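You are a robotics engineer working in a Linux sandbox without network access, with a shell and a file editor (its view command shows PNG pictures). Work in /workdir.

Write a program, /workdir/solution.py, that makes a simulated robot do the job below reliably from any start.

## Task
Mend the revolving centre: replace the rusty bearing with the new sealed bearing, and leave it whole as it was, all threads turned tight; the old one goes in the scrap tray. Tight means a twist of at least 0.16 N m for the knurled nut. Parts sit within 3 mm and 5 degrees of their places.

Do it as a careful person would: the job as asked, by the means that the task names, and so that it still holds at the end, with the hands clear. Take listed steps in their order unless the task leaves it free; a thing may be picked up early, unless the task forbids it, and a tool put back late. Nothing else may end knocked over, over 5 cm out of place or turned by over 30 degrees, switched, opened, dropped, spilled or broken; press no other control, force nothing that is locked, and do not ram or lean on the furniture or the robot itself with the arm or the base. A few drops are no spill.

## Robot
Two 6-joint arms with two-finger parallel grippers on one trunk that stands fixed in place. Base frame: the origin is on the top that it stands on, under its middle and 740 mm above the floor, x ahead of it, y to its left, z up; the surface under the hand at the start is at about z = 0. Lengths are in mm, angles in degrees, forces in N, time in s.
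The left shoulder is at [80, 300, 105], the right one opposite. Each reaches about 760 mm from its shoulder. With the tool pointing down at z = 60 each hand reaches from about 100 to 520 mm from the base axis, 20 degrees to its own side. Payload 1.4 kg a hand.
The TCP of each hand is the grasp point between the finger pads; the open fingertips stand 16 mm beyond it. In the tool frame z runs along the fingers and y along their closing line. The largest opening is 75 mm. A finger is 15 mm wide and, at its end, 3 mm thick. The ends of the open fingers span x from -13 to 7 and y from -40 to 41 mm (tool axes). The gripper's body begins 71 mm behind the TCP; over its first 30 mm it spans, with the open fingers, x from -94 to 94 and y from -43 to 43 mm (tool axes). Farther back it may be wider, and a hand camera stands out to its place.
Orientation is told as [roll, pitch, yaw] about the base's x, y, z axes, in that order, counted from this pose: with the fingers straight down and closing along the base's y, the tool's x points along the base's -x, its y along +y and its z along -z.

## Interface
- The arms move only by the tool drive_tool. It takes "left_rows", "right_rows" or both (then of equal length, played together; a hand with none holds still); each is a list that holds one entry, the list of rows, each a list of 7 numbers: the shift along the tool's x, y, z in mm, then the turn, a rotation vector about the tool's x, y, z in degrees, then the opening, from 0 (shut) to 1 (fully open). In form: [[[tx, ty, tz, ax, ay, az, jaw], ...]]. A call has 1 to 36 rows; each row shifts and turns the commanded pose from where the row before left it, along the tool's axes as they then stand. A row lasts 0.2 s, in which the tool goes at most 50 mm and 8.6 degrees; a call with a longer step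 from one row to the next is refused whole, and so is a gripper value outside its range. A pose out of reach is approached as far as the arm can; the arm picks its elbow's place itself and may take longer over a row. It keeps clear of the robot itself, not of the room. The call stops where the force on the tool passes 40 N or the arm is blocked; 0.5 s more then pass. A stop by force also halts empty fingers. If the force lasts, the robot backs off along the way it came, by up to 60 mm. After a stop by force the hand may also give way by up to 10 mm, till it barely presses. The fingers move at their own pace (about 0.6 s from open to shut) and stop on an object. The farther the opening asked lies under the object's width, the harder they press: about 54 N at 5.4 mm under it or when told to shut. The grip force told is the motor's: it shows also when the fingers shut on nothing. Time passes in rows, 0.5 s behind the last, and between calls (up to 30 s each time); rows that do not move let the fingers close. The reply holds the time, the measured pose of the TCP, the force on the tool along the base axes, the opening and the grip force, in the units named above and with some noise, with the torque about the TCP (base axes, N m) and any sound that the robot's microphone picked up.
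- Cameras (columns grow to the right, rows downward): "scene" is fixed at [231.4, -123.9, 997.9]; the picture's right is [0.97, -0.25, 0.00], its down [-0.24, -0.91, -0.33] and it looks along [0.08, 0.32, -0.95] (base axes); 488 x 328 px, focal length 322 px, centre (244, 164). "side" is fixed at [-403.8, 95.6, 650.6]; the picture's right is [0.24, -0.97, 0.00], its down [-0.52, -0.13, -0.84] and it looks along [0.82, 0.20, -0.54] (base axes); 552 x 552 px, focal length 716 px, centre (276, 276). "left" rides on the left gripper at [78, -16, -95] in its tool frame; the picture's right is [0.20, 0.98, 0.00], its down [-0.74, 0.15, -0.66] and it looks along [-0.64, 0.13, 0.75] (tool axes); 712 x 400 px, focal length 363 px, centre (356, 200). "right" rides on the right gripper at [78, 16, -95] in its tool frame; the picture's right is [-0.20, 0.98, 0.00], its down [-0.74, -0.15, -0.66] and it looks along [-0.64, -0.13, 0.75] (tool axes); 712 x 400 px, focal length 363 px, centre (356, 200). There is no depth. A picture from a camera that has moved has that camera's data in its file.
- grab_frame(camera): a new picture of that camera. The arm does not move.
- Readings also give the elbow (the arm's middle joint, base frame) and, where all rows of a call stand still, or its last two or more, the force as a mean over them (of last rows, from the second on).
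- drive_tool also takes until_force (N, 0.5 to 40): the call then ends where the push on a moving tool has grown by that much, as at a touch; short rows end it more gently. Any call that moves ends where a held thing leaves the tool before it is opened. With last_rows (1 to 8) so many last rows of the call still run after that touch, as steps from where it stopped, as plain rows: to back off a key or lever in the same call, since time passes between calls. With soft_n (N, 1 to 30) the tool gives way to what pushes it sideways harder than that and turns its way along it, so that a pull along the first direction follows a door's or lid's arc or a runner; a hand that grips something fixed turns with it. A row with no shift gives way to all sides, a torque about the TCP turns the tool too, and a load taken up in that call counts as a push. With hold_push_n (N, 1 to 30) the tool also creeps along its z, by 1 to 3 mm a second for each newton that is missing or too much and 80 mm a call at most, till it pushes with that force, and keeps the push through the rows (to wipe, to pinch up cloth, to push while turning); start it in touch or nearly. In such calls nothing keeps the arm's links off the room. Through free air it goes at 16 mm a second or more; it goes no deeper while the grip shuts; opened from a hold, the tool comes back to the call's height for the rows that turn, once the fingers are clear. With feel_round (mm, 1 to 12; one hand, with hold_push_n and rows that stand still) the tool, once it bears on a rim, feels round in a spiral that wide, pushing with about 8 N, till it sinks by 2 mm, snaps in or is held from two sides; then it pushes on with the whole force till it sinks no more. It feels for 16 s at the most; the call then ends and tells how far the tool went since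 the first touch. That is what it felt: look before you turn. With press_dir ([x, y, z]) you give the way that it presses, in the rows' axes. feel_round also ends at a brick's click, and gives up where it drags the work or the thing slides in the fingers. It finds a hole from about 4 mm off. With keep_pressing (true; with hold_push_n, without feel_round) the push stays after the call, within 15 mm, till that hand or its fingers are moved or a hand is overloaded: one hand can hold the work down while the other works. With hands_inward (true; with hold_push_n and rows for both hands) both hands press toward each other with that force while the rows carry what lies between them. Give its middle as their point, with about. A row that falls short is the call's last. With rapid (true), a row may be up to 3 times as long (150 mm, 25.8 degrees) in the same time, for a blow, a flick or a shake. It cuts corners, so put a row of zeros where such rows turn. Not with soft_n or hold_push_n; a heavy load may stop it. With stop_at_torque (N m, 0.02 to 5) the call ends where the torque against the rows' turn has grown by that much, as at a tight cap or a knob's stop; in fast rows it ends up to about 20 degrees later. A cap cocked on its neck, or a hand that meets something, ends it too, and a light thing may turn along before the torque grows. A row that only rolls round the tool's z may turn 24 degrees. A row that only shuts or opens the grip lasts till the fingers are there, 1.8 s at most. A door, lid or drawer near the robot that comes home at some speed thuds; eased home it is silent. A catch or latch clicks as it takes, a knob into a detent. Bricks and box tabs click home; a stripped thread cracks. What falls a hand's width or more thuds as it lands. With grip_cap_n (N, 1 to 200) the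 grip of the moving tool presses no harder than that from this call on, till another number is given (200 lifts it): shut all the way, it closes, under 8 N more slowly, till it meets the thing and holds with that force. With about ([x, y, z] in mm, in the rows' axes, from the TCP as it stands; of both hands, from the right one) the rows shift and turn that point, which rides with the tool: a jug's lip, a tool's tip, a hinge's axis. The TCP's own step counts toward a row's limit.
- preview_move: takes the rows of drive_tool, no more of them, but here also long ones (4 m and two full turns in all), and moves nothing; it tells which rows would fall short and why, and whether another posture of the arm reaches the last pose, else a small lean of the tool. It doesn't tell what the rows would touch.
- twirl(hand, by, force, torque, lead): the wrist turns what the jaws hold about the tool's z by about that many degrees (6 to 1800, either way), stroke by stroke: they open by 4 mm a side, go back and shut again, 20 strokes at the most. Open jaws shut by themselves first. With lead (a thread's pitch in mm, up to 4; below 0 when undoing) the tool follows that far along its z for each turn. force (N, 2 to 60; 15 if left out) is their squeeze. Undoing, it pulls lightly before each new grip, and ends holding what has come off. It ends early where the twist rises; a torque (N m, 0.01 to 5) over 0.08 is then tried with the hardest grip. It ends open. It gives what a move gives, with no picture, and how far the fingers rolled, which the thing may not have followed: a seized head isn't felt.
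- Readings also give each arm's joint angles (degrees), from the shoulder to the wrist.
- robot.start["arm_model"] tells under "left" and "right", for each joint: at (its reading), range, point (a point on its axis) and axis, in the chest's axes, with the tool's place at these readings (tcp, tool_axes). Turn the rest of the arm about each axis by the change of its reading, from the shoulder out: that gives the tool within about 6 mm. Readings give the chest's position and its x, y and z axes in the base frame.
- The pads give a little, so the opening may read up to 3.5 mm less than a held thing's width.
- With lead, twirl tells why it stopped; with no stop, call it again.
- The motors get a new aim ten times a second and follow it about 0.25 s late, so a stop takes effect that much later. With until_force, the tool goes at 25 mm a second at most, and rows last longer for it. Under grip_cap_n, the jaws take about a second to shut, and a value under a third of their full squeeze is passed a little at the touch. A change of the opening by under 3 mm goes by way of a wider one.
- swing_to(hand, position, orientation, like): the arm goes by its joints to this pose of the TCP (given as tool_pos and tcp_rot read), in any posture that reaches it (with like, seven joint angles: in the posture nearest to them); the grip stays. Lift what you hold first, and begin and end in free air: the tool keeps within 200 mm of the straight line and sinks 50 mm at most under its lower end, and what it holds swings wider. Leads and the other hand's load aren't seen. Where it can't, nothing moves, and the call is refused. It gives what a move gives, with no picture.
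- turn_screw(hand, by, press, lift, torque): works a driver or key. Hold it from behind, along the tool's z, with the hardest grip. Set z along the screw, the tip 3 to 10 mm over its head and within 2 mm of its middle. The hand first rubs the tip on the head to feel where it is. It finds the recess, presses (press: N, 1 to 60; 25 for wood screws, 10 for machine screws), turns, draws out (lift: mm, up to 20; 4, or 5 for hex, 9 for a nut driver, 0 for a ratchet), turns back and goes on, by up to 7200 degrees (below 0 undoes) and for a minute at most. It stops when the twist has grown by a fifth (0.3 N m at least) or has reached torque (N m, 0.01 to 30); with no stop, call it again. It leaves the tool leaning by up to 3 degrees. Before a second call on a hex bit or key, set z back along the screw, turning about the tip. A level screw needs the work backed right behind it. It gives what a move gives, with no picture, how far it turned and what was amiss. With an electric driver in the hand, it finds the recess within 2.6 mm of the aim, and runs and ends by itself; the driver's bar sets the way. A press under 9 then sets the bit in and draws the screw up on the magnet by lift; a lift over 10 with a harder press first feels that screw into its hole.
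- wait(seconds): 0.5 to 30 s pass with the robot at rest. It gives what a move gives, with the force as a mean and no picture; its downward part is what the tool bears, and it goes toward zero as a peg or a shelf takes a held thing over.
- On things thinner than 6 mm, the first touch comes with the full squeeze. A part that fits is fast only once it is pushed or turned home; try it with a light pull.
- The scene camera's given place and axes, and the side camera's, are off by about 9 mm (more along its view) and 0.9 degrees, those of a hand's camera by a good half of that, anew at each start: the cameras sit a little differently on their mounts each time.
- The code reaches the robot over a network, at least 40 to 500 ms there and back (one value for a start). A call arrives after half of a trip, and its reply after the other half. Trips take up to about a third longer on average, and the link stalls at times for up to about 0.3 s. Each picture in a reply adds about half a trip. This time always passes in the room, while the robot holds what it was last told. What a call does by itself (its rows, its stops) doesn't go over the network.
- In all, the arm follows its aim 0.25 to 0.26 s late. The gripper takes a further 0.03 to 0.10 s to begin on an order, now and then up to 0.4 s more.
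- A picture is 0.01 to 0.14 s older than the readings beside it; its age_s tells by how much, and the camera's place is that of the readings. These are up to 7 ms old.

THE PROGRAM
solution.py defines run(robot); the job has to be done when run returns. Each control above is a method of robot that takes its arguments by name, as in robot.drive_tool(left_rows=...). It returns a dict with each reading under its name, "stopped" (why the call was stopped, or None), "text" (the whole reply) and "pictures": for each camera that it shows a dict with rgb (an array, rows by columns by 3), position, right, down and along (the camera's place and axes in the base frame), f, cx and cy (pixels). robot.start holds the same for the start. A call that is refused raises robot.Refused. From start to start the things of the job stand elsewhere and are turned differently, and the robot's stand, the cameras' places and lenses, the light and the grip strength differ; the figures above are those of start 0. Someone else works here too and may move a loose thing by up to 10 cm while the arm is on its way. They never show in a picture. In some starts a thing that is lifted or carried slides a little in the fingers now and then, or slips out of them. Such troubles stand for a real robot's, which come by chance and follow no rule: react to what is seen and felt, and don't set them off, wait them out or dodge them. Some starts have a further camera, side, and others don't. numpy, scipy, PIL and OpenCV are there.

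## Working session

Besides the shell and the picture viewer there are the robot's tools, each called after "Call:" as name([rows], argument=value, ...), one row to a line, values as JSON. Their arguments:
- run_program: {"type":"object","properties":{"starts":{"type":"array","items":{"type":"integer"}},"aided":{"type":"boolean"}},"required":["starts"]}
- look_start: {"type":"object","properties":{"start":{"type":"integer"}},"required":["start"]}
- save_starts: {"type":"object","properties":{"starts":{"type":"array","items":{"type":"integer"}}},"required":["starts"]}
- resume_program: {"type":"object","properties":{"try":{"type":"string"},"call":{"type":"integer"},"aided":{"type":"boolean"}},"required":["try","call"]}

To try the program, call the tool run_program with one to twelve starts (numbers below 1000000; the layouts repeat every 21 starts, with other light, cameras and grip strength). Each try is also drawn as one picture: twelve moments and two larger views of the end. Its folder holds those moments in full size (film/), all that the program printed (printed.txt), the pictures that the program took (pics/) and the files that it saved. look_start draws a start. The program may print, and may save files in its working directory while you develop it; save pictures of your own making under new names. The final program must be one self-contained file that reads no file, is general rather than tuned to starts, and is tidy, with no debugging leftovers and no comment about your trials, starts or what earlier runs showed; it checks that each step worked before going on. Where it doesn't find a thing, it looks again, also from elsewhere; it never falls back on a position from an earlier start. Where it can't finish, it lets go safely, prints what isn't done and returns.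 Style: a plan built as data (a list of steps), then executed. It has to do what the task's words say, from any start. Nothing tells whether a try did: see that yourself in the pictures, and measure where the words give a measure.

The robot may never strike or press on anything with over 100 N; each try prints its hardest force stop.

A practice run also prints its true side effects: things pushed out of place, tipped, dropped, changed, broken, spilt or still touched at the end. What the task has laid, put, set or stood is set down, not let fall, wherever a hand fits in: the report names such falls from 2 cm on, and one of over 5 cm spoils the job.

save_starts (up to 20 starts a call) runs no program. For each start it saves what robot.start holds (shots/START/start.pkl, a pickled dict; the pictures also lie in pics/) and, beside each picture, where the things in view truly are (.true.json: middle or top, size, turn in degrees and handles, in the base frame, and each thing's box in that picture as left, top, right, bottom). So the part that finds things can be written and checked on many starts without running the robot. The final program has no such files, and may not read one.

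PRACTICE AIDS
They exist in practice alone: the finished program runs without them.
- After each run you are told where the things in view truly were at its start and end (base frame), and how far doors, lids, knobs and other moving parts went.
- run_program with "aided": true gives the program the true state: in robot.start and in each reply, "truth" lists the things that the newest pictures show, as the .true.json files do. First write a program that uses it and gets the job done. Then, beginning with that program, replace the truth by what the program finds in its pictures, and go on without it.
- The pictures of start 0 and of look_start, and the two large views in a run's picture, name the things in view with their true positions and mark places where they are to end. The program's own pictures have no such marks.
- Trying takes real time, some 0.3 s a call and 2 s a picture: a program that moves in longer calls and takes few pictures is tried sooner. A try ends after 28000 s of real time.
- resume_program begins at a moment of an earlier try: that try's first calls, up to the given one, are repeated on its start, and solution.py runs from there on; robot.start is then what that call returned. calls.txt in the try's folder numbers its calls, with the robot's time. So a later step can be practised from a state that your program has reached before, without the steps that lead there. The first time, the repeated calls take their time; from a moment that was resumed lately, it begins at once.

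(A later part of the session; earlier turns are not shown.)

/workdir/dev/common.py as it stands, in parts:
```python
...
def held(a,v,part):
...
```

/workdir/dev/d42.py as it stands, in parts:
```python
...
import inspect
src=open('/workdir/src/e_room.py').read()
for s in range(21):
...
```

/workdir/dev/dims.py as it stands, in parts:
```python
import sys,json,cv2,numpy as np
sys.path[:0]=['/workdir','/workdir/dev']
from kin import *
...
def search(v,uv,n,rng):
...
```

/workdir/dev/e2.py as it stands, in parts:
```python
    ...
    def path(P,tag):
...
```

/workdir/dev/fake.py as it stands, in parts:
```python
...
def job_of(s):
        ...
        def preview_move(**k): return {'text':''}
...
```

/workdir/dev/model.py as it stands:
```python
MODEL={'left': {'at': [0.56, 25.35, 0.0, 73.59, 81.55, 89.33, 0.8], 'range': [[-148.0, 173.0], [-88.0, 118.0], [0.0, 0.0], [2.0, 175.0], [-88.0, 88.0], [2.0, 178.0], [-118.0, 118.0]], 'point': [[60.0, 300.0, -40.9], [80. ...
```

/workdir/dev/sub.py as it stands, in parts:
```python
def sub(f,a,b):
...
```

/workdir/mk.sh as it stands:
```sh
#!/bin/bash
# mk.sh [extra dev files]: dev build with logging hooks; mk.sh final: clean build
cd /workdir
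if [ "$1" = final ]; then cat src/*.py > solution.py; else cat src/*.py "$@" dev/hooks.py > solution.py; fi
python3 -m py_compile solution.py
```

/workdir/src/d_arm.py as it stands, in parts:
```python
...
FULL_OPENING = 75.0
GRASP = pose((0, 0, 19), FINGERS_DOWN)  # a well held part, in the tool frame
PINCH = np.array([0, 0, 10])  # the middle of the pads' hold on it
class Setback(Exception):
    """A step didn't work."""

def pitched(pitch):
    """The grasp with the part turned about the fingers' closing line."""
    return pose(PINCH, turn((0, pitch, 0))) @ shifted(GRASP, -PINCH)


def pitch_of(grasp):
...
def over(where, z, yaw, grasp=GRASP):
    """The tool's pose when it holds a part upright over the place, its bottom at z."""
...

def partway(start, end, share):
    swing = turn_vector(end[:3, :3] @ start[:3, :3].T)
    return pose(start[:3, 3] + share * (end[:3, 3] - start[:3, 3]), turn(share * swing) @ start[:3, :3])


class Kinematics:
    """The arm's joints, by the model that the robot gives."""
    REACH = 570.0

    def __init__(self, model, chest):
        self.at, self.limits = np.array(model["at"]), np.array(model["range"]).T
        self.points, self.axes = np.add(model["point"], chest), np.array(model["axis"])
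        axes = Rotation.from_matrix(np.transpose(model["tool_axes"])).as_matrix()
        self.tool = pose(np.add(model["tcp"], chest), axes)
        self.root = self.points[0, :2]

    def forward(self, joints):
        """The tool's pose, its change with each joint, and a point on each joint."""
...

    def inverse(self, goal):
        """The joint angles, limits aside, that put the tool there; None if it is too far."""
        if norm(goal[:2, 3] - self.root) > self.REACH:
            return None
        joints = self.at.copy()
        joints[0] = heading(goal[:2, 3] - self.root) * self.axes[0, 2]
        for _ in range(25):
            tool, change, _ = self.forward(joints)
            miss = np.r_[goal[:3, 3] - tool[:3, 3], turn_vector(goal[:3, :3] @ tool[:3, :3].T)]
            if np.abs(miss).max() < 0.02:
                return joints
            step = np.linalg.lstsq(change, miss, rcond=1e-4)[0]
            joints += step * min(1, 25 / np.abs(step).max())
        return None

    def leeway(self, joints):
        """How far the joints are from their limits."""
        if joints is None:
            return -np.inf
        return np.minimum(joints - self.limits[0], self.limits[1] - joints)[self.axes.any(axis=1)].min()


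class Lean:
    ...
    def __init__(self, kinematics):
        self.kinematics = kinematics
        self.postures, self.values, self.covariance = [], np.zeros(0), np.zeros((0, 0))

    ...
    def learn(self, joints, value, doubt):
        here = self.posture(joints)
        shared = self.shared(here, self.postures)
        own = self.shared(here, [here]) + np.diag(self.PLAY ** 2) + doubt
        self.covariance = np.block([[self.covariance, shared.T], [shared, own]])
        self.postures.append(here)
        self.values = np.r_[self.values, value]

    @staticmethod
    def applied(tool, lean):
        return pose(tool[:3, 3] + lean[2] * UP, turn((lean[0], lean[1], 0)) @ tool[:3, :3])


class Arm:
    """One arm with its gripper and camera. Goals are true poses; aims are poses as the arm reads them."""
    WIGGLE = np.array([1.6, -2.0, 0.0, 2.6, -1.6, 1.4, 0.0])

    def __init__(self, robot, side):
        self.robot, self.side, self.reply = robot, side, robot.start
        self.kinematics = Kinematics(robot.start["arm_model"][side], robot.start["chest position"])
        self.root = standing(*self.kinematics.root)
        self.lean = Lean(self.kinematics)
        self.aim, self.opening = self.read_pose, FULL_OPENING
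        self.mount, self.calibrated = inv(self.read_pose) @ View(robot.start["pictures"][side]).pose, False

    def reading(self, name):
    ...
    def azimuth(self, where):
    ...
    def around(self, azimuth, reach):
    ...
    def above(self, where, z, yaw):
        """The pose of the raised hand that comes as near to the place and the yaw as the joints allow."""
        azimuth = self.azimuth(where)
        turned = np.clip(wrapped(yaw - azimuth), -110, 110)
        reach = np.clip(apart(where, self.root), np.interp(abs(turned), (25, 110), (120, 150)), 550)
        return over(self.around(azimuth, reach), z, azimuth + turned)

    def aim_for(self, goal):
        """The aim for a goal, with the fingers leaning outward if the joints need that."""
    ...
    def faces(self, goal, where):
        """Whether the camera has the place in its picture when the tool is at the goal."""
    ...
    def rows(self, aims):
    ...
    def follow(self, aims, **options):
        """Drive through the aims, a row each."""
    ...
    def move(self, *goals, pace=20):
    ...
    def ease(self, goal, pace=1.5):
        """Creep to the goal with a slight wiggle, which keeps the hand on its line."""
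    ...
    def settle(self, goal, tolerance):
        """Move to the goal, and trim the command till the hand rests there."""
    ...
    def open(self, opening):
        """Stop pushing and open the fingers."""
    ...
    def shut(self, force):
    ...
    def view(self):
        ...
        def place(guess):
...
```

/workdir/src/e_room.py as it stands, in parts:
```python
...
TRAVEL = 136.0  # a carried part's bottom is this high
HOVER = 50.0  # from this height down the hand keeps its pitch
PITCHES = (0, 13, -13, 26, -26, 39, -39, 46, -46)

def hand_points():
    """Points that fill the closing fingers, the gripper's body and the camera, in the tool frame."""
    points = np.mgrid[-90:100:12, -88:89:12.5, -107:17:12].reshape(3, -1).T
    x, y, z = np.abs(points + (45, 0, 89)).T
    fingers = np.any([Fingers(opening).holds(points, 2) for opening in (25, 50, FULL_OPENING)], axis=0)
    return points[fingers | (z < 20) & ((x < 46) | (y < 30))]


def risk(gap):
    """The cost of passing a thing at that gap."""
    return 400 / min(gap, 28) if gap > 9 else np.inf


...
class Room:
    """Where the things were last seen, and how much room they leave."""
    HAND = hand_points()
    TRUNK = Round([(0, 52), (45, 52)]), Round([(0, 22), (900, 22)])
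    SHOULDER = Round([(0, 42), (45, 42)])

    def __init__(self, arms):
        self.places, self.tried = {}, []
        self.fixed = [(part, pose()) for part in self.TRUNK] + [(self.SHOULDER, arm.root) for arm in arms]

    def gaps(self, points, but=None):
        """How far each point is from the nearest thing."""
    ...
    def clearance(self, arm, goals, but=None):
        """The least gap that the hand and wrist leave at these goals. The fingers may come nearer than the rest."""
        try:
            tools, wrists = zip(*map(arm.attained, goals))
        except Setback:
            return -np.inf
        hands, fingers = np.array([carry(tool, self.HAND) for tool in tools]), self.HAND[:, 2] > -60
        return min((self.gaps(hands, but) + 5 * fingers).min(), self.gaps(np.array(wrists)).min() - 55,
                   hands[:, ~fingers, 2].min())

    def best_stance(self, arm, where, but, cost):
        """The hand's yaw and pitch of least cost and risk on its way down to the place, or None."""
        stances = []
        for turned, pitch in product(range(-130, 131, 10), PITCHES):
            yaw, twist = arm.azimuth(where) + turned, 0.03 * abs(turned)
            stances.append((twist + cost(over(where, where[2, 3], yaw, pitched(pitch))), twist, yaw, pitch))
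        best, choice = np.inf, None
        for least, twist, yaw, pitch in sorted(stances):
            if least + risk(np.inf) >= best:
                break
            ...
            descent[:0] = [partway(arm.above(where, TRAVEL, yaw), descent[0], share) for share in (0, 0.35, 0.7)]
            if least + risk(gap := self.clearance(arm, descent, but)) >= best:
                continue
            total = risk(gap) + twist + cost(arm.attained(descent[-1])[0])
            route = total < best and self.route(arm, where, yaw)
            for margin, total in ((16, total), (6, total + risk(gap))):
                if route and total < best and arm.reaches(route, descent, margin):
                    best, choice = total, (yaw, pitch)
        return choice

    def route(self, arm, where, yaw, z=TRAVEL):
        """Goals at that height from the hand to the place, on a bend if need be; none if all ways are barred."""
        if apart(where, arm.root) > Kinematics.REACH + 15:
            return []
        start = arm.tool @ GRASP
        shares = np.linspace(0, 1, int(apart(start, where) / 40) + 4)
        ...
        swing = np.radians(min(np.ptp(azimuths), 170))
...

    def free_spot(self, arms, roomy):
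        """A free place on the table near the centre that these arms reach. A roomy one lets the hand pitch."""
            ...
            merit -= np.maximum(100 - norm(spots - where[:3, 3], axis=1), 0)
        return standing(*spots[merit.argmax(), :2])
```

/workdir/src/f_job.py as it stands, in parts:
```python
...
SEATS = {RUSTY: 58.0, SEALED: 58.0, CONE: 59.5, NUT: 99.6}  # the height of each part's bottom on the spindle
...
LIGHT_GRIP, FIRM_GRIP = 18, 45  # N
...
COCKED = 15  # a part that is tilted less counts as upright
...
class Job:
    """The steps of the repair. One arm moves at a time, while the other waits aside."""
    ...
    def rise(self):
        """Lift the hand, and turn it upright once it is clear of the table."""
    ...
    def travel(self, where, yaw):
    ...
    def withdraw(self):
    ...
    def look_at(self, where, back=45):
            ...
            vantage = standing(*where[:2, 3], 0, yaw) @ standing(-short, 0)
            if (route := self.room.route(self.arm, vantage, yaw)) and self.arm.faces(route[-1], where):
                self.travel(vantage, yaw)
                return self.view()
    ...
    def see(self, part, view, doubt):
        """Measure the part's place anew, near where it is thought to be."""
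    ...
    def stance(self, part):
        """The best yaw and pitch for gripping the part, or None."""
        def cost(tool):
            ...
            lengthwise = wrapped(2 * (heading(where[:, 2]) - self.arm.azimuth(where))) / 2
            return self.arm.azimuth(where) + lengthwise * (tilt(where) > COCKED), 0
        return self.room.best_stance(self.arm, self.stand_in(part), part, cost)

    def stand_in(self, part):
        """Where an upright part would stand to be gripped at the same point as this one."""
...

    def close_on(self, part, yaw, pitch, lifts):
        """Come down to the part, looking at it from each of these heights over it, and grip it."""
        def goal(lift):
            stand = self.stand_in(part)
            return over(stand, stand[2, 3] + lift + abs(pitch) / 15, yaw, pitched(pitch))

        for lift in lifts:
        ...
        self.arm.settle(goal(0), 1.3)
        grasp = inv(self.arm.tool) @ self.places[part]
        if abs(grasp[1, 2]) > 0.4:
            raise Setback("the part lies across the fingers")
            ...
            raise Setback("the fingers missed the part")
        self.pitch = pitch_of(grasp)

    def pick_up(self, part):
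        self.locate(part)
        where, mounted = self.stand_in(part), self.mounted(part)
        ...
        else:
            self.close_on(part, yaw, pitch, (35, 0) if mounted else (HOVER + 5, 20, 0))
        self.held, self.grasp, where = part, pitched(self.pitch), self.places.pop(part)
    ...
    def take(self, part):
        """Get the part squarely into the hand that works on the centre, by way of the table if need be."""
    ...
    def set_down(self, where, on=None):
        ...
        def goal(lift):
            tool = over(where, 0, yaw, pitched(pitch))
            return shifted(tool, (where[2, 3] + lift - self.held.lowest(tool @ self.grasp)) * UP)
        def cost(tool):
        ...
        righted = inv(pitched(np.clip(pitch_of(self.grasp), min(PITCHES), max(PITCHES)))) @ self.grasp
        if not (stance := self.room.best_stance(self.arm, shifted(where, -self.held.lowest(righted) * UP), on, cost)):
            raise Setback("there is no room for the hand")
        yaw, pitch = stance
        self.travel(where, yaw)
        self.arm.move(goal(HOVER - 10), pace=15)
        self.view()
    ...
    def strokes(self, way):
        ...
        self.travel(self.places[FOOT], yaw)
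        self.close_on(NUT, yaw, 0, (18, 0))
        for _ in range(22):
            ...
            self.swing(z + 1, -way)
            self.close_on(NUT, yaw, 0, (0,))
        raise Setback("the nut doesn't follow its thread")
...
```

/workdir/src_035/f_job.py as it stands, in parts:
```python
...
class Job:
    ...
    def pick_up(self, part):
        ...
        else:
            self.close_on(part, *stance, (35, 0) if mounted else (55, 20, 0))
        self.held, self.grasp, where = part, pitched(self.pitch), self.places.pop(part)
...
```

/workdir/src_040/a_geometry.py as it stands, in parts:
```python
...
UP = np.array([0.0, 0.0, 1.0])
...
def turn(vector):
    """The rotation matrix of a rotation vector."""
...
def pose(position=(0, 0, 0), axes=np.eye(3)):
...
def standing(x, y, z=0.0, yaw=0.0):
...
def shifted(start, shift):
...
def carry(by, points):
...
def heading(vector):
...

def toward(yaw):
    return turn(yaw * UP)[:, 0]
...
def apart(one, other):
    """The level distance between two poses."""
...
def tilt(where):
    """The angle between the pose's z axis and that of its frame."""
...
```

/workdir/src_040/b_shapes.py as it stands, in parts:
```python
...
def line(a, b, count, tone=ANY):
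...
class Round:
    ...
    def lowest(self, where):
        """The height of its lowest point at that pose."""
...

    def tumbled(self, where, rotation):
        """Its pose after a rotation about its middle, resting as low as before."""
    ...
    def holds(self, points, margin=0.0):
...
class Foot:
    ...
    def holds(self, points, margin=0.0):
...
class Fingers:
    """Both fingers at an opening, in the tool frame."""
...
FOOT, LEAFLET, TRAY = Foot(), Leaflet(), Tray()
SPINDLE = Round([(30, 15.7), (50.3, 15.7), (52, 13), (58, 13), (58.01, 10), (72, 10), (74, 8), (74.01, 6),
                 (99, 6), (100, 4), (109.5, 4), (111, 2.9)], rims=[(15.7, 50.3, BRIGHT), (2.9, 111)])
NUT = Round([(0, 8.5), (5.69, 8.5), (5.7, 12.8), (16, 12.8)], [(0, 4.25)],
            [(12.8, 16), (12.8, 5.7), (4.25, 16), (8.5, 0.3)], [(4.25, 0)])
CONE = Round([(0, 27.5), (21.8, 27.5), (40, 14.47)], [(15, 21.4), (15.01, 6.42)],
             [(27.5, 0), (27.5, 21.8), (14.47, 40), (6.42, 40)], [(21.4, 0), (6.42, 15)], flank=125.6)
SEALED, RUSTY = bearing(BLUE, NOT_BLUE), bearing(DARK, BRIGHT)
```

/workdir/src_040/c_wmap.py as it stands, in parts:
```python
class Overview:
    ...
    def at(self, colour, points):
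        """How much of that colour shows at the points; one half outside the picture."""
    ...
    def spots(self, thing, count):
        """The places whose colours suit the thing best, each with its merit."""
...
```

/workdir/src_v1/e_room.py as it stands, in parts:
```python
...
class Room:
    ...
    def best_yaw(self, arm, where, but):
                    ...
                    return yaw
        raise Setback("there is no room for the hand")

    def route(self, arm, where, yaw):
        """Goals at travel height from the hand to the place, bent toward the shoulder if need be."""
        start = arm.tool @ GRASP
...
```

View /workdir/v/m.png

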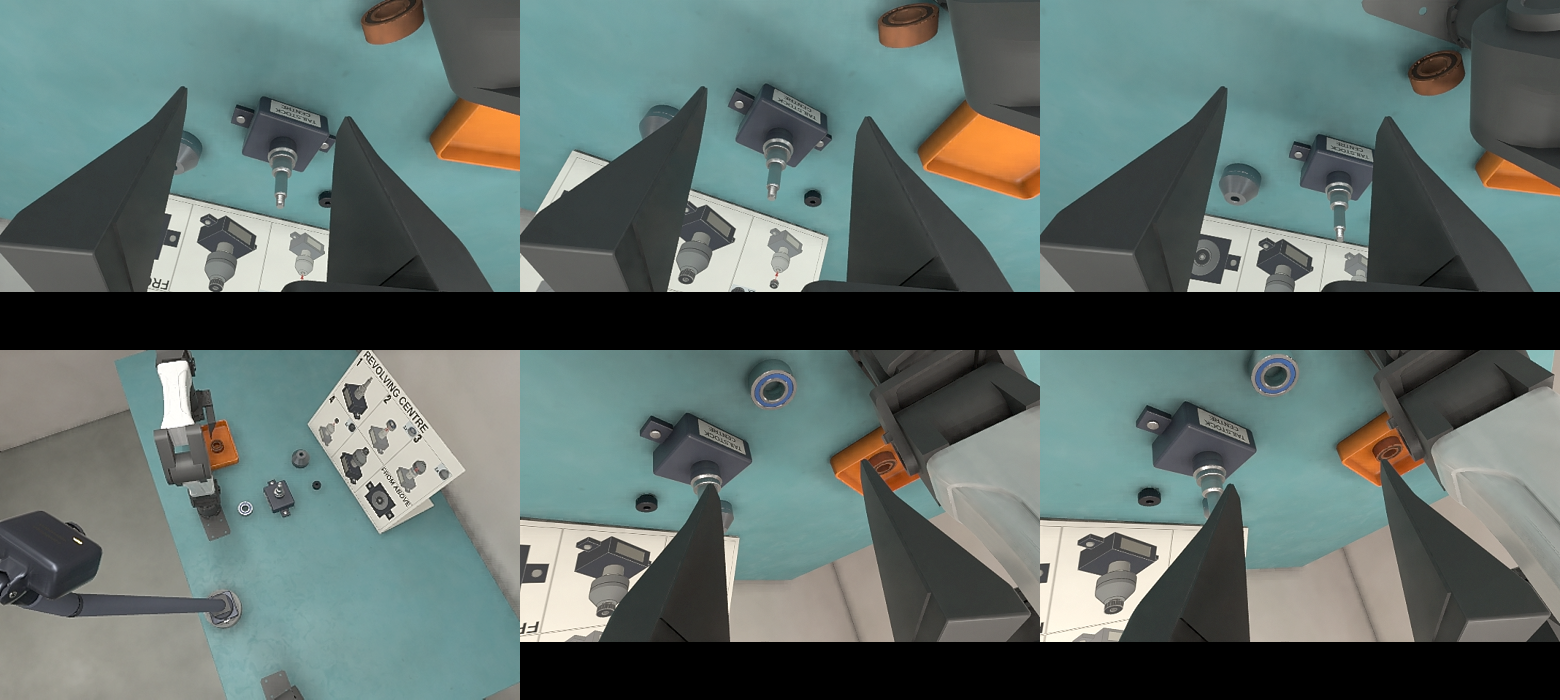

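```bash
cd /workdir; cp -r src src_043; cd dev; cat > /tmp/ed.py <<'E'
import sys;sys.path.insert(0,'/workdir/dev')
from sub import sub
s=open('/workdir/src/d_arm.py').read()
a=s.index('    def inverse(self, goal):');b=s.index('    def leeway')
sub('d_',s[a:b],'''    def inverse(self, goal):
        """The joint angles, limits aside, that put the tool there; None if the arm would be overstretched."""
        (_, shoulder, _, elbow, wrist, knuckle, hand), (upright, across, *_, tilting, rolling) = self.points, self.axes
        pivot, moved = hand + rolling * (rolling @ (knuckle - hand)), goal @ inv(self.tool)
        swing = heading(carry(moved, pivot)[:2] - self.root) - heading(pivot[:2] - self.root)
        moved = standing(*self.root, 0, -swing) @ standing(*-self.root) @ moved
        rolled = moved[:3, :3] @ rolling
        tilted = turn(90 * across) @ (rolled - across * (across @ rolled)) * np.linalg.det([across, rolling, tilting])
        pitch = angle_about(across, tilting, tilted)
        pitching, upper, fore = turn(pitch * across), elbow - shoulder, wrist - elbow
        span = carry(moved, pivot) + pitching @ (wrist - pivot) - shoulder
        stretch = (span @ span - upper @ upper - fore @ fore) / (2 * norm(upper) * norm(fore))
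        if abs(stretch) > 0.92:
            return None
        bend = np.degrees(np.arccos(stretch)) - angle_about(across, upper, fore)
        dip = angle_about(across, upper + turn(bend * across) @ fore, span)
        return self.at + (swing * upright[2], dip, 0, bend, pitch - dip - bend,
                          angle_about(pitching @ tilting, pitching @ rolling, rolled),
                          angle_about(rolled, tilted, moved[:3, :3] @ tilting))

''')
sub('d_','''    """The arm's joints, by the model that the robot gives."""
    REACH = 570.0
''','''    """The arm's joints, by the model that the robot gives: one upright, three across, and two in the wrist."""
''')
sub('a_','''def toward(yaw):''','''def angle_about(axis, start, end):
    return heading((start @ end, np.linalg.det([start, end, axis])))


def toward(yaw):''')
a=s.index('        self.postures, self.values');b=s.index('    @staticmethod\n    def applied')
sub('d_',s[a:b],'''        self.postures, self.values = np.zeros((0, 3, 8)), np.zeros(0)
        self.covariance = self.information = np.zeros((0, 0))

    def posture(self, joints):
        """The tool's position, beside the effect of each joint's offset."""
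        tool, change, _ = self.kinematics.forward(joints)
        return np.c_[tool[:3, 3], change[[3, 4, 2]] * self.OFFSETS]

    def shared(self, one, others):
        """The covariance of the difference at one posture with that at the others."""
        nearness = np.exp(-0.5 * (norm(others[..., 0] - one[:, 0], axis=1) / self.EXTENT) ** 2)
        return one[:, 1:] @ others[..., 1:].reshape(-1, 7).T + np.kron(nearness, np.diag(self.SMOOTH ** 2))

    def expect(self, joints):
        """The mean and covariance of the difference at these joint angles."""
        here = self.posture(joints)
        shared = self.shared(here, self.postures)
        gain = shared @ self.information
        return gain @ self.values, self.shared(here, here[None]) - gain @ shared.T + np.diag(self.PLAY ** 2)

    def learn(self, joints, value, doubt):
        here = self.posture(joints)
        shared = self.shared(here, self.postures)
        own = self.shared(here, here[None]) + np.diag(self.PLAY ** 2) + doubt
        self.covariance = np.block([[self.covariance, shared.T], [shared, own]])
        self.information = inv(self.covariance)
        self.postures, self.values = np.r_[self.postures, here[None]], np.r_[self.values, value]

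''')
sub('e_','''        if apart(where, arm.root) > Kinematics.REACH + 15:
            return []
''','')
sub('f_','''            if (route := self.room.route(self.arm, vantage, yaw)) and self.arm.faces(route[-1], where):
''','''            route = apart(vantage, self.arm.root) < Arm.REACH + 30 and self.room.route(self.arm, vantage, yaw)
            if route and self.arm.faces(route[-1], where):
''')
sub('d_','''(120, 150)), 550)''','''(120, 150)), self.REACH)''')
sub('d_','''    WIGGLE = np.array([1.6, -2.0, 0.0, 2.6, -1.6, 1.4, 0.0])
''','''    WIGGLE = np.array([1.6, -2.0, 0.0, 2.6, -1.6, 1.4, 0.0])
    REACH = 550.0  # of the raised hand
''')
E
python3 /tmp/ed.py; cat > d44.py <<'E'
from fake import *
old={}
for f in sorted(glob.glob('/workdir/src_043/*.py')): exec(open(f).read(),old)
rng=np.random.default_rng(0)
for s in (0,5):
  j=job_of(s);o=old['Job'](j.robot)
  for a,b in zip(j.arms,o.arms):
    K=a.kinematics;err=[];t=time.time()
    for i in range(500):
        q=rng.uniform(K.limits[0]+3,K.limits[1]-3);q[2]=0;q[3]=rng.uniform(40,165);q[1]=rng.uniform(-30,80);q[5]=rng.uniform(15,165);q[0]=rng.uniform(-140,140)
        T,_,P=K.forward(q)
        if (P[6,:2]-K.root)@toward(q[0]*K.axes[0,2])[:2]<40: continue
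        r=K.inverse(T);err.append(np.abs(r-q).max())
    print(a.side,len(err),np.percentile(err,[50,99,100]),(time.time()-t)/500)
    for i in range(60):
        q=K.inverse(over(a.around(rng.uniform(-60,60),rng.uniform(150,400)),rng.uniform(0,130),0));v=rng.normal(size=3)+[1,2,3];d=np.diag([.1,.1,1])
        a.lean.learn(q,v,d);b.lean.learn(q,v,d)
    print(np.abs(a.lean.expect(K.at)[0]-b.lean.expect(K.at)[0]).max(),np.abs(a.lean.expect(K.at)[1]-b.lean.expect(K.at)[1]).max())
    G=[over(a.around(az,r),z,az+t,pitched(p)) for az,r,z,t,p in zip(*[rng.uniform(*x,150) for x in((-80,80),(100,560),(0,156),(-120,120),(-40,40))])]
    def tr(x,g):
        try: return x.aim_for(g)
        except Exception as e: return np.full((4,4),1e3)
    t=time.time();A=[tr(a,g) for g in G];t1=time.time();B=[tr(b,g) for g in G];t2=time.time()
    print('time',t1-t,t2-t1,[(round(apart(g,a.root)),round(np.abs(x-y).max(),2)) for g,x,y in zip(G,A,B) if np.abs(x-y).max()>.05])
E
python3 d44.py
```

```text
Traceback (most recent call last):
  File "/workdir/dev/d44.py", line 10, in <module>
    q=rng.uniform(K.limits[0]+3,K.limits[1]-3);q[2]=0;q[3]=rng.uniform(40,165);q[1]=rng.uniform(-30,80);q[5]=rng.uniform(15,165);q[0]=rng.uniform(-140,140)
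  File "numpy/random/_generator.pyx", line 1112, in numpy.random._generator.Generator.uniform
  File "numpy/random/_common.pyx", line 619, in numpy.random._common.cont
  File "numpy/random/_common.pyx", line 524, in numpy.random._common.cont_broadcast_2
  File "numpy/random/_common.pyx", line 387, in numpy.random._common.check_array_constraint
ValueError: high - low < 0
```

```bash
cd /workdir/dev; sed -i 's/K.limits\[0\]+3,K.limits\[1\]-3/K.limits[0],K.limits[1]/' d44.py; python3 d44.py
```

```text
left 487 [  0.01 360.01 360.04] 0.0002449626922607422
5.617728504603292e-13 2.112443553414778e-11
time 0.2744266986846924 3.919745683670044 [(530, np.float64(0.62)), (526, np.float64(0.59)), (514, np.float64(1.07)), (486, np.float64(0.47)), (559, np.float64(1.04)), (411, np.float64(0.42)), (556, np.float64(0.53)), (500, np.float64(0.58)), (516, np.float64(0.26)), (473, np.float64(1.26)), (531, np.float64(0.55)), (529, np.float64(0.42)), (551, np.float64(0.59)), (540, np.float64(0.82)), (530, np.float64(0.49)), (556, np.float64(0.57)), (509, np.float64(0.56)), (546, np.float64(0.6)), (515, np.float64(0.56)), (505, np.float64(1.02)), (540, np.float64(0.15)), (488, np.float64(0.51)), (541, np.float64(0.4))]
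right 485 [  0.01 360.   360.  ] 0.00024567127227783205
4.778399897986674e-13 1.8047785488306545e-11
time 0.4021587371826172 4.799933433532715 [(490, np.float64(0.45)), (517, np.float64(0.51)), (499, np.float64(0.51)), (551, np.float64(1.07)), (524, np.float64(0.49)), (465, np.float64(0.55)), (114, np.float64(0.31)), (474, np.float64(0.58)), (559, np.float64(0.48)), (555, np.float64(0.76)), (443, np.float64(0.3)), (542, np.float64(0.44)), (453, np.float64(0.45)), (496, np.float64(0.61)), (545, np.float64(0.57)), (509, np.float64(0.94)), (494, np.float64(0.56)), (532, np.float64(0.56)), (537, np.float64(0.5)), (490, np.float64(0.51)), (120, np.float64(1366.02)), (536, np.float64(0.49)), (474, np.float64(0.58))]
left 489 [  0.01 360.02 360.07] 0.00023955535888671876
2.5490720645393594e-13 4.700240197053063e-12
time 0.2316300868988037 3.5776820182800293 [(493, np.float64(1.25)), (497, np.float64(0.53)), (546, np.float64(0.87)), (518, np.float64(0.72)), (514, np.float64(0.41)), (522, np.float64(0.46)), (466, np.float64(0.61)), (494, np.float64(1.0)), (537, np.float64(0.59)), (534, np.float64(0.5)), (493, np.float64(0.64)), (507, np.float64(0.61)), (535, np.float64(0.39)), (492, np.float64(0.77)), (554, np.float64(0.59)), (493, np.float64(0.88)), (536, np.float64(0.58)), (450, np.float64(0.51)), (499, np.float64(0.27)), (546, np.float64(0.49)), (512, np.float64(0.51)), (556, np.float64(0.48)), (559, np.float64(0.97)), (451, np.float64(0.56)), (490, np.float64(0.73)), (532, np.float64(0.55)), (542, np.float64(0.45)), (556, np.float64(1.23)), (115, np.float64(1000.95)), (544, np.float64(0.5))]
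right 489 [  0.   359.99 360.06] 0.00024021148681640625
5.901945598907332e-13 1.6839862837514374e-11
time 0.36735963821411133 4.068394899368286 [(473, np.float64(0.31)), (518, np.float64(0.27)), (535, np.float64(0.54)), (527, np.float64(0.25)), (521, np.float64(0.56)), (534, np.float64(1.18)), (475, np.float64(0.57)), (549, np.float64(0.45)), (557, np.float64(0.53)), (513, np.float64(0.54)), (505, np.float64(0.9)), (557, np.float64(0.5)), (529, np.float64(0.95)), (505, np.float64(0.61)), (546, np.float64(0.86)), (520, np.float64(0.63))]
```

```bash
cd /workdir
cat > dev/e16.py <<'E'

def run(robot):
    import re,pickle
    job=Job(robot)
    for job.arm in job.arms: job.withdraw()
    a=job.arm=job.arms[0];az=-25;out=[]
    job.travel(a.around(az,230),az)
    a.opening=0;a.follow([a.aim]*4)
    shown=0
    for turned,inward,side in product((0,30,55,80,105,125),(0,15,30,42),(0,-25,25)):
        def goal(r,z):
            w=a.around(az,r);T=over(w,z,az+turned);tip=(T@GRASP)[:3,3]
            return pose(tip,turn(inward*toward(az+90)+side*toward(az)))@shifted(T,-tip)
        R=list(range(190,39,-5));aims=[goal(210,40)]+[goal(r,2) for r in R]
        lim=next((r for r,x in zip(R,aims[1:]) if a.kinematics.leeway(a.kinematics.inverse(x))<2),0)
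        if lim>130: continue
        t=robot.preview_move(**a.rows(aims))['text']
        if shown<2: print(t[:900]);shown+=1
        m=re.search(r'row (\d+): the arm would meet',t)
        print(turned,inward,side,'limit',lim,'meet',([210]+R)[int(m.group(1))-1] if m else None)
E
./mk.sh dev/e16.py
```

```text
(no output)
```

Call:
run_program(starts=[1], aided=true)

```text
start 1: the program ran to its end; ended at 44 s after 62 calls; force stops 0; side effects: none; picture: runs/044_start1/film.png
truly, at the start (base frame, mm): sealed bearing middle [229.0, 244.0, 8.0], turned 72.0 degrees; cone head middle [364.0, 202.0, 79.0], turned -135.0 degrees; knurled nut middle [364.0, 202.0, 108.0], turned -135.0 degrees; scrap top [460.0, 441.0, 4.0], turned -143.0 degrees; scrap tray middle [460.0, 441.0, 15.0], turned -143.0 degrees; leaflet middle [609.0, 56.0, 133.0], turned -148.0 degrees
truly, at the end (base frame, mm): sealed bearing middle [229.0, 244.0, 8.0], turned 72.0 degrees; cone head middle [364.0, 202.0, 79.0], turned -135.0 degrees; knurled nut middle [364.0, 202.0, 108.0], turned -135.0 degrees; scrap top [460.0, 441.0, 4.0], turned -143.0 degrees; scrap tray middle [460.0, 441.0, 15.0], turned -143.0 degrees; leaflet middle [609.0, 56.0, 133.0], turned -148.0 degrees
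```

```bash
cd /workdir; grep -v '^$' runs/044_start1/printed.txt | cut -c1-900
```

```text
  c1 t2 l rise<travel 4 [396.9 293.3 144.2] [-0.6 -1.6  0. ] F [ 0.3  0.5 -1.3] Tz -0.04 w 74.9 0.1 
  c2 t3 l rise<travel 1 [395.8 293.8 154.4] [-0.6 -3.2  0.1] F [ 0.1 -0.9 -1.6] Tz -0.04 w 74.9 0.0 
  c3 t8 l travel<withdraw 20 [ 87.1 454.  153.7] [ 0.3  0.4 80.1] F [ 0.2 -2.2 -0.8] Tz 0.02 w 74.9 0.1 
  c4 t9 r rise<travel 3 [ 386.3 -219.2  145.6] [ 0.9 -1.6  0.6] F [-0.1 -0.6 -1.5] Tz 0.04 w 75.2 0.0 
  c5 t14 r travel<withdraw 22 [  85.4 -454.6  152.6] [ -0.6   0.7 -80.5] F [ 1.2  2.8 -2.1] Tz -0.05 w 75.2 0.0 
  c6 t20 l travel 23 [262.6 203.7 154.5] [ -0.6   0.5 -24.5] F [-3.2  1.9 -2.2] Tz 0.03 w 74.9 0.1 
  c7 t22 l  4 [263.7 203.2 155. ] [ -0.6   0.4 -24.5] F [-1.8  0.7 -1.7] Tz 0.05 w 0.0 35.7 
      TRUE sealed bearing [229.0, 244.0, 8.0] 0 72.0
      TRUE cone head [364.0, 202.0, 79.0] 0 -135.0
      TRUE knurled nut [364.0, 202.0, 108.0] 0 -135.0
      TRUE scrap tray [460.0, 441.0, 15.0] 0 -143.0
      TRUE leaflet [609.0, 56.0, 133.0] 0 -148.0
left hand would fall short: row 8, 9, 10, 11, 12, 13, 14, 15, 16, 17, 18, 19, 20, 21, 22, 23, 24, 25, 26, 27, 28, 29, 30, 31, 32 (row 8: the arm would meet the robot's body; short by 4.0 mm and 0.0 degrees; no clear posture reaches the last pose from here)
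0 0 0 limit 0 meet 160
left hand would fall short: row 10, 11, 12, 13, 14, 15, 16, 17, 18, 19, 20, 21, 22, 23, 24, 25, 26, 27, 28, 29, 30, 31, 32 (row 10: the arm would meet the robot's body; short by 5.0 mm and 0.0 degrees; no clear posture reaches the last pose from here)
0 0 -25 limit 0 meet 150
0 0 25 limit 0 meet 110
0 15 0 limit 0 meet 125
0 15 -25 limit 0 meet 115
0 15 25 limit 0 meet 55
0 30 0 limit 0 meet 85
0 30 -25 limit 0 meet 80
0 30 25 limit 0 meet 40
0 42 0 limit 0 meet None
30 0 0 limit 0 meet 95
30 0 -25 limit 0 meet 135
30 0 25 limit 0 meet 80
30 15 0 limit 0 meet 55
30 15 -25 limit 0 meet 100
30 15 25 limit 0 meet 55
30 30 0 limit 0 meet None
30 30 -25 limit 0 meet 65
30 30 25 limit 0 meet None
30 42 0 limit 0 meet None
30 42 -25 limit 0 meet None
55 0 0 limit 0 meet 95
55 0 -25 limit 0 meet 85
55 0 25 limit 0 meet 95
55 15 0 limit 0 meet 70
55 15 -25 limit 0 meet 50
55 15 25 limit 0 meet 70
55 30 0 limit 0 meet 40
55 30 -25 limit 0 meet None
55 30 25 limit 0 meet 40
55 42 0 limit 0 meet None
55 42 -25 limit 0 meet None
80 0 0 limit 0 meet 105
80 0 -25 limit 0 meet 85
80 0 25 limit 50 meet 100
80 15 0 limit 0 meet 80
80 15 -25 limit 0 meet 60
80 15 25 limit 0 meet 75
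80 30 0 limit 0 meet 55
80 30 -25 limit 0 meet None
80 30 25 limit 0 meet None
80 42 0 limit 0 meet None
80 42 -25 limit 0 meet None
105 0 0 limit 0 meet 110
105 0 -25 limit 0 meet 95
105 15 0 limit 0 meet 80
105 15 -25 limit 0 meet 70
105 30 0 limit 0 meet 55
105 30 -25 limit 0 meet None
105 42 0 limit 0 meet None
125 0 0 limit 0 meet 125
125 0 -25 limit 0 meet 95
125 15 0 limit 0 meet 100
125 15 -25 limit 0 meet 70
125 30 -25 limit 0 meet None
cpu 1 views 2
```

```bash
cd /workdir; cat > dev/e17.py <<'E'

def run(robot):
    import re,pickle
    job=Job(robot)
    for job.arm in job.arms: job.withdraw()
    a=job.arm=job.arms[0];az=-25;out={}
    job.travel(a.around(az,230),az)
    TU=list(range(-130,131,20))
    print('turned       ',*['%4d'%t for t in TU])
    for pitch,z in product((-26,0,13,26,39),(0,22,50,90,136)):
        row=[]
        for turned in TU:
            R=list(range(205,39,-5));aims=[over(a.around(az,r),z,az+turned,pitched(pitch)) for r in [230]+R]
            lim=next((r for r,x in zip(R,aims[1:]) if a.kinematics.leeway(a.kinematics.inverse(x))<0),0)
            meet=0
            if lim<200:
                m=re.search(r'row (\d+): the arm would meet',robot.preview_move(**a.rows(aims))['text'])
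                meet=([230]+R)[int(m.group(1))-1] if m else 0
            out[pitch,z,turned]=lim,meet;row.append('%4d'%meet if meet>lim else '%3dL'%lim)
        print('pitch %3d z%3d'%(pitch,z),*row)
    pickle.dump(out,open('meet.pkl','wb'))
E
./mk.sh dev/e17.py
```

```text
(no output)
```

Call:
run_program(starts=[1], aided=true)

```text
start 1: the program ran to its end; ended at 131 s after 279 calls; force stops 0; side effects: none; picture: runs/045_start1/film.png
truly, at the start (base frame, mm): sealed bearing middle [229.0, 244.0, 8.0], turned 72.0 degrees; cone head middle [364.0, 202.0, 79.0], turned -135.0 degrees; knurled nut middle [364.0, 202.0, 108.0], turned -135.0 degrees; scrap top [460.0, 441.0, 4.0], turned -143.0 degrees; scrap tray middle [460.0, 441.0, 15.0], turned -143.0 degrees; leaflet middle [609.0, 56.0, 133.0], turned -148.0 degrees
truly, at the end (base frame, mm): sealed bearing middle [229.0, 244.0, 8.0], turned 72.0 degrees; cone head middle [364.0, 202.0, 79.0], turned -135.0 degrees; knurled nut middle [364.0, 202.0, 108.0], turned -135.0 degrees; scrap top [460.0, 441.0, 4.0], turned -143.0 degrees; scrap tray middle [460.0, 441.0, 15.0], turned -143.0 degrees; leaflet middle [609.0, 56.0, 133.0], turned -148.0 degrees
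```

```bash
cd /workdir; grep  '^pitch\|^turned\|Error' runs/045_start1/printed.txt
```

```text
turned        -130 -110  -90  -70  -50  -30  -10   10   30   50   70   90  110  130
pitch -26 z  0  190  165  130  110  105  110  105   90   65   55   80  115  125  135
pitch -26 z 22  190  165  125  105   95  100   95   85   60   70   95  120  130  155
pitch -26 z 50  165  130  115  100   85   85   90   70   65   85  100  115  135  165
pitch -26 z 90  160  115  105   95   95 205L 205L 205L 205L   95  100  100  120  165
pitch -26 z136 150L 160L 185L 205L 205L 205L 205L 205L 205L 205L 205L 185L 160L 150L
pitch   0 z  0 205L  135  125  120  115  150  160  145  100  100  120  125  135 205L
pitch   0 z 22 205L  135  125  120  105  145  155  130   80  105  120  125  135 205L
pitch   0 z 50 205L  130  120  115  100  125  140  110   80  100  120  120  130 205L
pitch   0 z 90 205L  110  105  105   95   80   95   65   80   95  105  105  110 205L
pitch   0 z136 205L 160L 145L 130L 120L 110L 110L 110L 110L 120L 130L 145L 160L 205L
pitch  13 z  0 205L  135  125  125  115  170  190  170  115  115  130  125  135 205L
pitch  13 z 22 205L  135  125  130  120  160  185  165  100  120  130  125  135 205L
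pitch  13 z 50 205L  125  120  125  115  150  170  140   90  110  125  120  125 205L
pitch  13 z 90 205L 110L  105  110  100   85  120   70   80   95  105  110 110L 205L
pitch  13 z136 205L 205L 160L 125L 100L  85L  75L  75L  85L 100L 125L 160L 205L 205L
pitch  26 z  0 205L 205L  125  125  120  165  200  190  115  125  130  125 205L 205L
pitch  26 z 22 205L 205L  125  135  135  180  205  190  115  135  135  125 205L 205L
pitch  26 z 50 205L 205L  120  130  130  165  200  180  105  125  130  120 205L 205L
pitch  26 z 90 205L 205L 120L  110  100  125  170  120   80  100  110 120L 205L 205L
pitch  26 z136 205L 205L 205L 145L 110L  85L  65L  65L  85L 110L 145L 205L 205L 205L
pitch  39 z  0 205L 205L 185L  125  120  155  195  205  195  125  125 185L 205L 205L
pitch  39 z 22 205L 205L 185L  135  135  160  205  205  185  140  135 185L 205L 205L
pitch  39 z 50 205L 205L 185L  135  140  185  205  205  125  135  130 185L 205L 205L
pitch  39 z 90 205L 205L 185L 130L 110L  160  205  185  100  115 130L 185L 205L 205L
pitch  39 z136 205L 205L 205L 175L 135L 110L  135  85L 110L 135L 175L 205L 205L 205L
```

```bash
cd /workdir/dev; cat > /tmp/ed.py <<'E'
import sys;sys.path.insert(0,'/workdir/dev')
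from sub import sub
sub('b_','''    def tumbled(self''','''    def highest(self, where):
        return where[2, 3] + (self.outside @ (where[2, 2], norm(where[:2, 2]))).max()

    def tumbled(self''')
sub('d_','''def pitched(pitch):
    """The grasp with the part turned about the fingers' closing line."""
    return pose(PINCH, turn((0, pitch, 0)))''','''def pitched(pitch, roll=0):
    """The grasp with the part pitched about the fingers' closing line, and rolled across it."""
    return pose(PINCH, turn((roll, pitch, 0)))''')
sub('e_','''def hand_points():
    """Points that fill the closing fingers, the gripper's body and the camera, in the tool frame."""
''','''@cache
def hand_points(shut):
    """Points that fill the shut or closing fingers, the gripper's body and the camera, in the tool frame."""
''')
sub('e_','''    fingers = np.any([Fingers(opening).holds(points, 2) for opening in (25, 50, FULL_OPENING)], axis=0)
''','''    openings = (0,) if shut else (25, 50, FULL_OPENING)
    fingers = np.any([Fingers(opening).holds(points, 2) for opening in openings], axis=0)
''')
sub('e_','''    HAND = hand_points()
''','')
sub('e_','''        hands, fingers = np.array([carry(tool, self.HAND) for tool in tools]), self.HAND[:, 2] > -60
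''','''        hand = hand_points(arm.width < 5)
        hands, fingers = np.array([carry(tool, hand) for tool in tools]), hand[:, 2] > -60
''')
s=open('/workdir/src/e_room.py').read()
a=s.index('    def best_stance');b=s.index('            if least + risk(gap :=')
sub('e_',s[a:b],'''    def best_stance(self, arm, stops, but, cost, rolls=(0,)):
        """The yaw and grasp of least cost and risk for the hand's way down through these stops, or None."""
        stances = []
        for turned, *angles in product(range(-130, 131, 10), PITCHES, rolls):
            yaw, twist = arm.azimuth(stops[-1]) + turned, 0.03 * abs(turned)
            stances.append((twist + cost(at(stops[-1], yaw, pitched(*angles))), twist, yaw, angles))
        best, choice = np.inf, None
        for least, twist, yaw, angles in sorted(stances):
            if least + risk(np.inf) >= best:
                break
            descent = [at(stop, yaw, pitched(*angles)) for stop in stops]
            descent[:0] = [partway(arm.above(stops[0], TRAVEL, yaw), descent[0], share) for share in (0, 0.35, 0.7)]
''')
sub('e_','self.route(arm, where, yaw)\n            for margin','self.route(arm, stops[0], yaw)\n            for margin')
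sub('e_','best, choice = total, (yaw, pitch)','best, choice = total, (yaw, pitched(*angles))')
sub('e_','''def risk(gap):''','''def down_to(where):
    """The stops on the way straight down to the place."""
    return [shifted(where, lift * UP) for lift in (HOVER, 22, 0)]


def risk(gap):''')
sub('e_','''        return standing(*spots[merit.argmax(), :2])
''','''        return standing(*spots[merit.argmax(), :2])

    def way_out(self, part, spot):
        """The shift, roughly toward the spot, that keeps the part farthest from the other things."""
        start = np.r_[carry(self.places[part], part.middle)[:2], 5]
        shifts = [length * toward(heading(spot[:3, 3] - start) + angle)
                  for length, angle in product((45, 90), range(-60, 61, 20))]
        return min(shifts, key=lambda shift: (1 / self.gaps(np.linspace(start, start + shift), part).clip(1)).sum())
''')
sub('d_','''def partway(''','''def at(where, yaw, grasp):
    return over(where, where[2, 3], yaw, grasp)


def partway(''')
sub('f_','"""The best yaw and pitch for gripping the part, or None."""','"""The best yaw and grasp for gripping the part, or None."""')
sub('f_','(tilt(where) > COCKED), 0\n        return self.room.best_stance(self.arm, self.stand_in(part), part, cost)','(tilt(where) > COCKED), GRASP\n        return self.room.best_stance(self.arm, down_to(self.stand_in(part)), part, cost)')
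sub('f_','''    def close_on(self, part, yaw, pitch, lifts):''','''    def close_on(self, part, yaw, grasp, lifts):''')
sub('f_','''            stand = self.stand_in(part)
            return over(stand, stand[2, 3] + lift + abs(pitch) / 15, yaw, pitched(pitch))
''','''            return at(shifted(self.stand_in(part), (lift + abs(pitch_of(grasp)) / 15) * UP), yaw, grasp)
''')
sub('f_','''        grasp = inv(self.arm.tool) @ self.places[part]
        if abs(grasp[1, 2]) > 0.4:''','''        between = inv(self.arm.tool) @ self.places[part]
        if abs(between[1, 2]) > 0.4:''')
sub('f_','''        self.pitch = pitch_of(grasp)

    def pick_up(self, part):
''','''        self.pitch = pitch_of(between)

    def drag(self, part):
        """Draw the part into the open, with the shut fingertips in its bore or on its top."""
        def stops():
            where = self.places[part]
            touch = standing(*carry(where, part.middle)[:2], part.highest(where) - 13)
            return [shifted(touch, step) for step in (pull + 35 * UP, 22 * UP, 0 * UP, pull)]

        self.arm.shut(LIGHT_GRIP)
        pull = self.room.way_out(part, self.room.free_spot([self.arm], False))
        stance = self.room.best_stance(self.arm, stops(), part, lambda tool: 0.3 * tilt(tool @ GRASP), (0, 28, -28))
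        if not stance:
            raise Setback("there is no room for the hand")
        self.travel(stops()[0], stance[0])
        self.arm.shut(LIGHT_GRIP)
        self.arm.move(at(stops()[0], *stance), pace=12)
        for doubt in (10, 4):
            self.arm.settle(at(stops()[1], *stance), 2.5)
            self.see(part, self.view(), doubt)
        for stop in stops()[2:]:
            self.arm.ease(at(stop, *stance), pace=2.5)
        self.places[part] = shifted(self.places[part], pull)
        self.rise()

    def pick_up(self, part):
        """Lift the part, or drag it to a better place if the hand has no room to grip it."""
''')
sub('f_','''            raise Setback("there is no room for the hand")
        yaw, pitch = stance
        self.travel(where, yaw)
        if mounted and''','''            return self.drag(part)
        self.travel(where, stance[0])
        if mounted and''')
sub('f_','self.close_on(part, yaw, pitch, (35','self.close_on(part, *stance, (35')
sub('f_','tool = over(where, 0, yaw, pitched(pitch))','tool = over(where, 0, *stance)')
sub('f_','''        if not (stance := self.room.best_stance(self.arm, shifted(where, -self.held.lowest(righted) * UP), on, cost)):
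            raise Setback("there is no room for the hand")
        yaw, pitch = stance
        self.travel(where, yaw)
''','''        stops = down_to(shifted(where, -self.held.lowest(righted) * UP))
        if not (stance := self.room.best_stance(self.arm, stops, on, cost)):
            raise Setback("there is no room for the hand")
        self.travel(where, stance[0])
''')
sub('f_','self.close_on(NUT, yaw, 0, (18, 0))','self.close_on(NUT, yaw, GRASP, (18, 0))')
sub('f_','self.close_on(NUT, yaw, 0, (0,))','self.close_on(NUT, yaw, GRASP, (0,))')
E
python3 /tmp/ed.py; cd ..; awk 'length>120' src/*.py; grep -n "TRUE" runs/031_start117/printed.txt | tail -8; grep -n -B3 -A3 "TRUE knurled nut \[59" runs/031_start117/printed.txt | cut -c1-150|head -20; grep -n "TRUE" runs/017_start11/printed.txt | tail; grep -n -A4 "held thing left" runs/017_start11/printed.txt | cut -c1-160 | head; ls runs | grep "03[678]"; head -3 runs/036*/calls.txt
```

```text
474:      TRUE knurled nut [219.0, 204.0, 8.0] 0 -72.0
515:      TRUE knurled nut [219.0, 304.0, 141.0] 8 56.0
523:      TRUE knurled nut [217.0, 297.0, 126.0] 0 57.0
529:      TRUE knurled nut [215.0, 298.0, 125.0] 0 58.0
538:      TRUE knurled nut [216.0, 297.0, 118.0] 6 57.0
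546:      TRUE knurled nut [199.0, 295.0, 112.0] 99 -76.0
554:      TRUE knurled nut [59.0, 214.0, 8.0] 0 -162.0
564:      TRUE red tape gun [189.0, -906.0, 29.0] 0 10.0
551-Setback in 'put the nut on its thread': the part isn't where it was.
552-  c488 t970 l rise<look_at 2 [210.6 300.2 147.5] [  4.2   7.6 -89.8] F [ 0.   0.9 -1.8] Tz -0.03 w 45.5 0.1 {'heard': 'thud'}
553-  c489 t974 l travel<look_at 14 [194.3 304.3 150.6] [1.  0.2 0.3] F [-1.  -1.2 -0.7] Tz -0.03 w 75.3 0.1 
554:      TRUE knurled nut [59.0, 214.0, 8.0] 0 -162.0
555-    fit#117 v78 sight FOOT+SPINDLE+SEALED+CONE 0.83 g [-0.1  0.7  0.2 -1.5 -2.4  0.2] 
556-    sight [215.1 299.7  -0. ]@-91 grasp at [195.5 304.5 133.7] lean [-0.4 -3.9  2. ]
557-    fit#118 v78 sight_on_spindle NUT 0.12 g [ 0.1  0.  -0.2  0.   0. ] 
232:      TRUE cone head [363.0, 358.0, 20.0] 0 -65.0
238:      TRUE rusty bearing [265.0, 250.0, 66.0] 0 -90.0
262:      TRUE rusty bearing [192.0, 361.0, 8.0] 0 -50.0
282:      TRUE rusty bearing [125.0, 413.0, 139.0] 2 76.0
286:      TRUE rusty bearing [100.0, 485.0, 138.0] 2 94.0
289:      TRUE rusty bearing [125.0, 421.0, 142.0] 2 79.0
292:      TRUE rusty bearing [125.0, 420.0, 142.0] 2 79.0
296:      TRUE rusty bearing [154.0, 484.0, 55.0] 1 79.0
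305:      TRUE rusty bearing [154.0, 482.0, 12.0] 0 80.0
330:      TRUE sealed bearing [93.0, 256.0, 8.0] 0 38.0
253:  c162 t481 l travel<look_at 17 [147.1 412.7 156.1] [ 1.4 -3.  50.6] F [-0.1  1.4  0.8] Tz 0.02 w 0.0 0.1 {'stopped': 'stopped in row 17 (left hand): the he
254:Setback in 'put the rusty bearing in the scrap tray': stopped in row 17 (left hand): the held thing left the tool; the commanded pose is now the measured on
255-Looking further: there is no room for the hand.
256-  c163 t485 l travel<look_at 15 [239.8 253.9 152.4] [  0.   -0.2 -13.8] F [-2.6  2.4 -2.4] Tz 0.02 w 75.0 0.0 
257-    fit#55 v34 sight FOOT+SPINDLE 0.83 g [-0.1  0.1  0.4  0.  -0.3 -0.1] 
258-    sight [265.7 247.9   0. ] grasp at [239.4 253.8 134.5] lean [-0.1  1.3  1.1]
--
328:  c213 t605 l rise<take 12 [170.7 191.1 152.3] [   1.7   -1.1 -118.6] F [-0.5  0.8 -0.3] Tz 0.0 w 0.0 0.0 {'stopped': 'stopped in row 12 (left hand): the he
329:Setback in 'fit the sealed bearing': stopped in row 12 (left hand): the held thing left the tool; the commanded pose is now the measured one.
330-      TRUE sealed bearing [93.0, 256.0, 8.0] 0 38.0
036_start117
037_start117
038_start117
1 3.3 s drive_tool
2 9.6 s drive_tool
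3 10.8 s drive_tool
```

```bash
cd /workdir; cat > dev/e18.py <<'E'

def run(robot):
    robot.start.setdefault('arm_model',MODEL)
    robot.start['pictures']={c:robot.grab_frame(camera=c)['pictures'][c] for c in('left','right','scene')}
    S=standing
    cases={484:(RUSTY,S(265,250,0,-90),(),{RUSTY:S(120,277),SEALED:S(87,52),CONE:S(345,136),NUT:S(362,357),TRAY:S(151,469,0,-78),LEAFLET:S(553,243,0,-87)}),
     557:(SEALED,S(265,250,0,-90),(),{RUSTY:S(151,484,4),SEALED:S(162,250),CONE:S(376,345),NUT:S(386,244),TRAY:S(148,485,0,-94),LEAFLET:S(566,256,0,-84)}),
     608:(SEALED,S(265,250,0,-90),(),{RUSTY:S(151,484,4),SEALED:S(96,253),CONE:S(363,358),NUT:S(390,195),TRAY:S(148,485,0,-94),LEAFLET:S(566,256,0,-84)}),
     974:(NUT,S(215,300,0,-90),(SEALED,CONE),{NUT:S(62,212),TRAY:S(267,547,0,-60),LEAFLET:S(484,408,0,-94)})}
    part,c,on,places=cases[min(cases,key=lambda t:abs(t-robot.start['t']))]
    job=Job(robot)
    for p in(FOOT,SPINDLE,*on): job.places[p]=shifted(c,SEATS.get(p,0)*UP)
    job.places.update(places);job.fallen.add(part)
    st=Job.stance
    Job.stance=lambda s,p:st(s,p) if s.arm is s.worker else None
    try: job.take(part)
    except Setback as e: print('SETBACK',e)
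    robot.grab_frame(camera='scene')
GUARD=250
E
./mk.sh dev/model.py dev/e18.py
```

```text
(no output)
```

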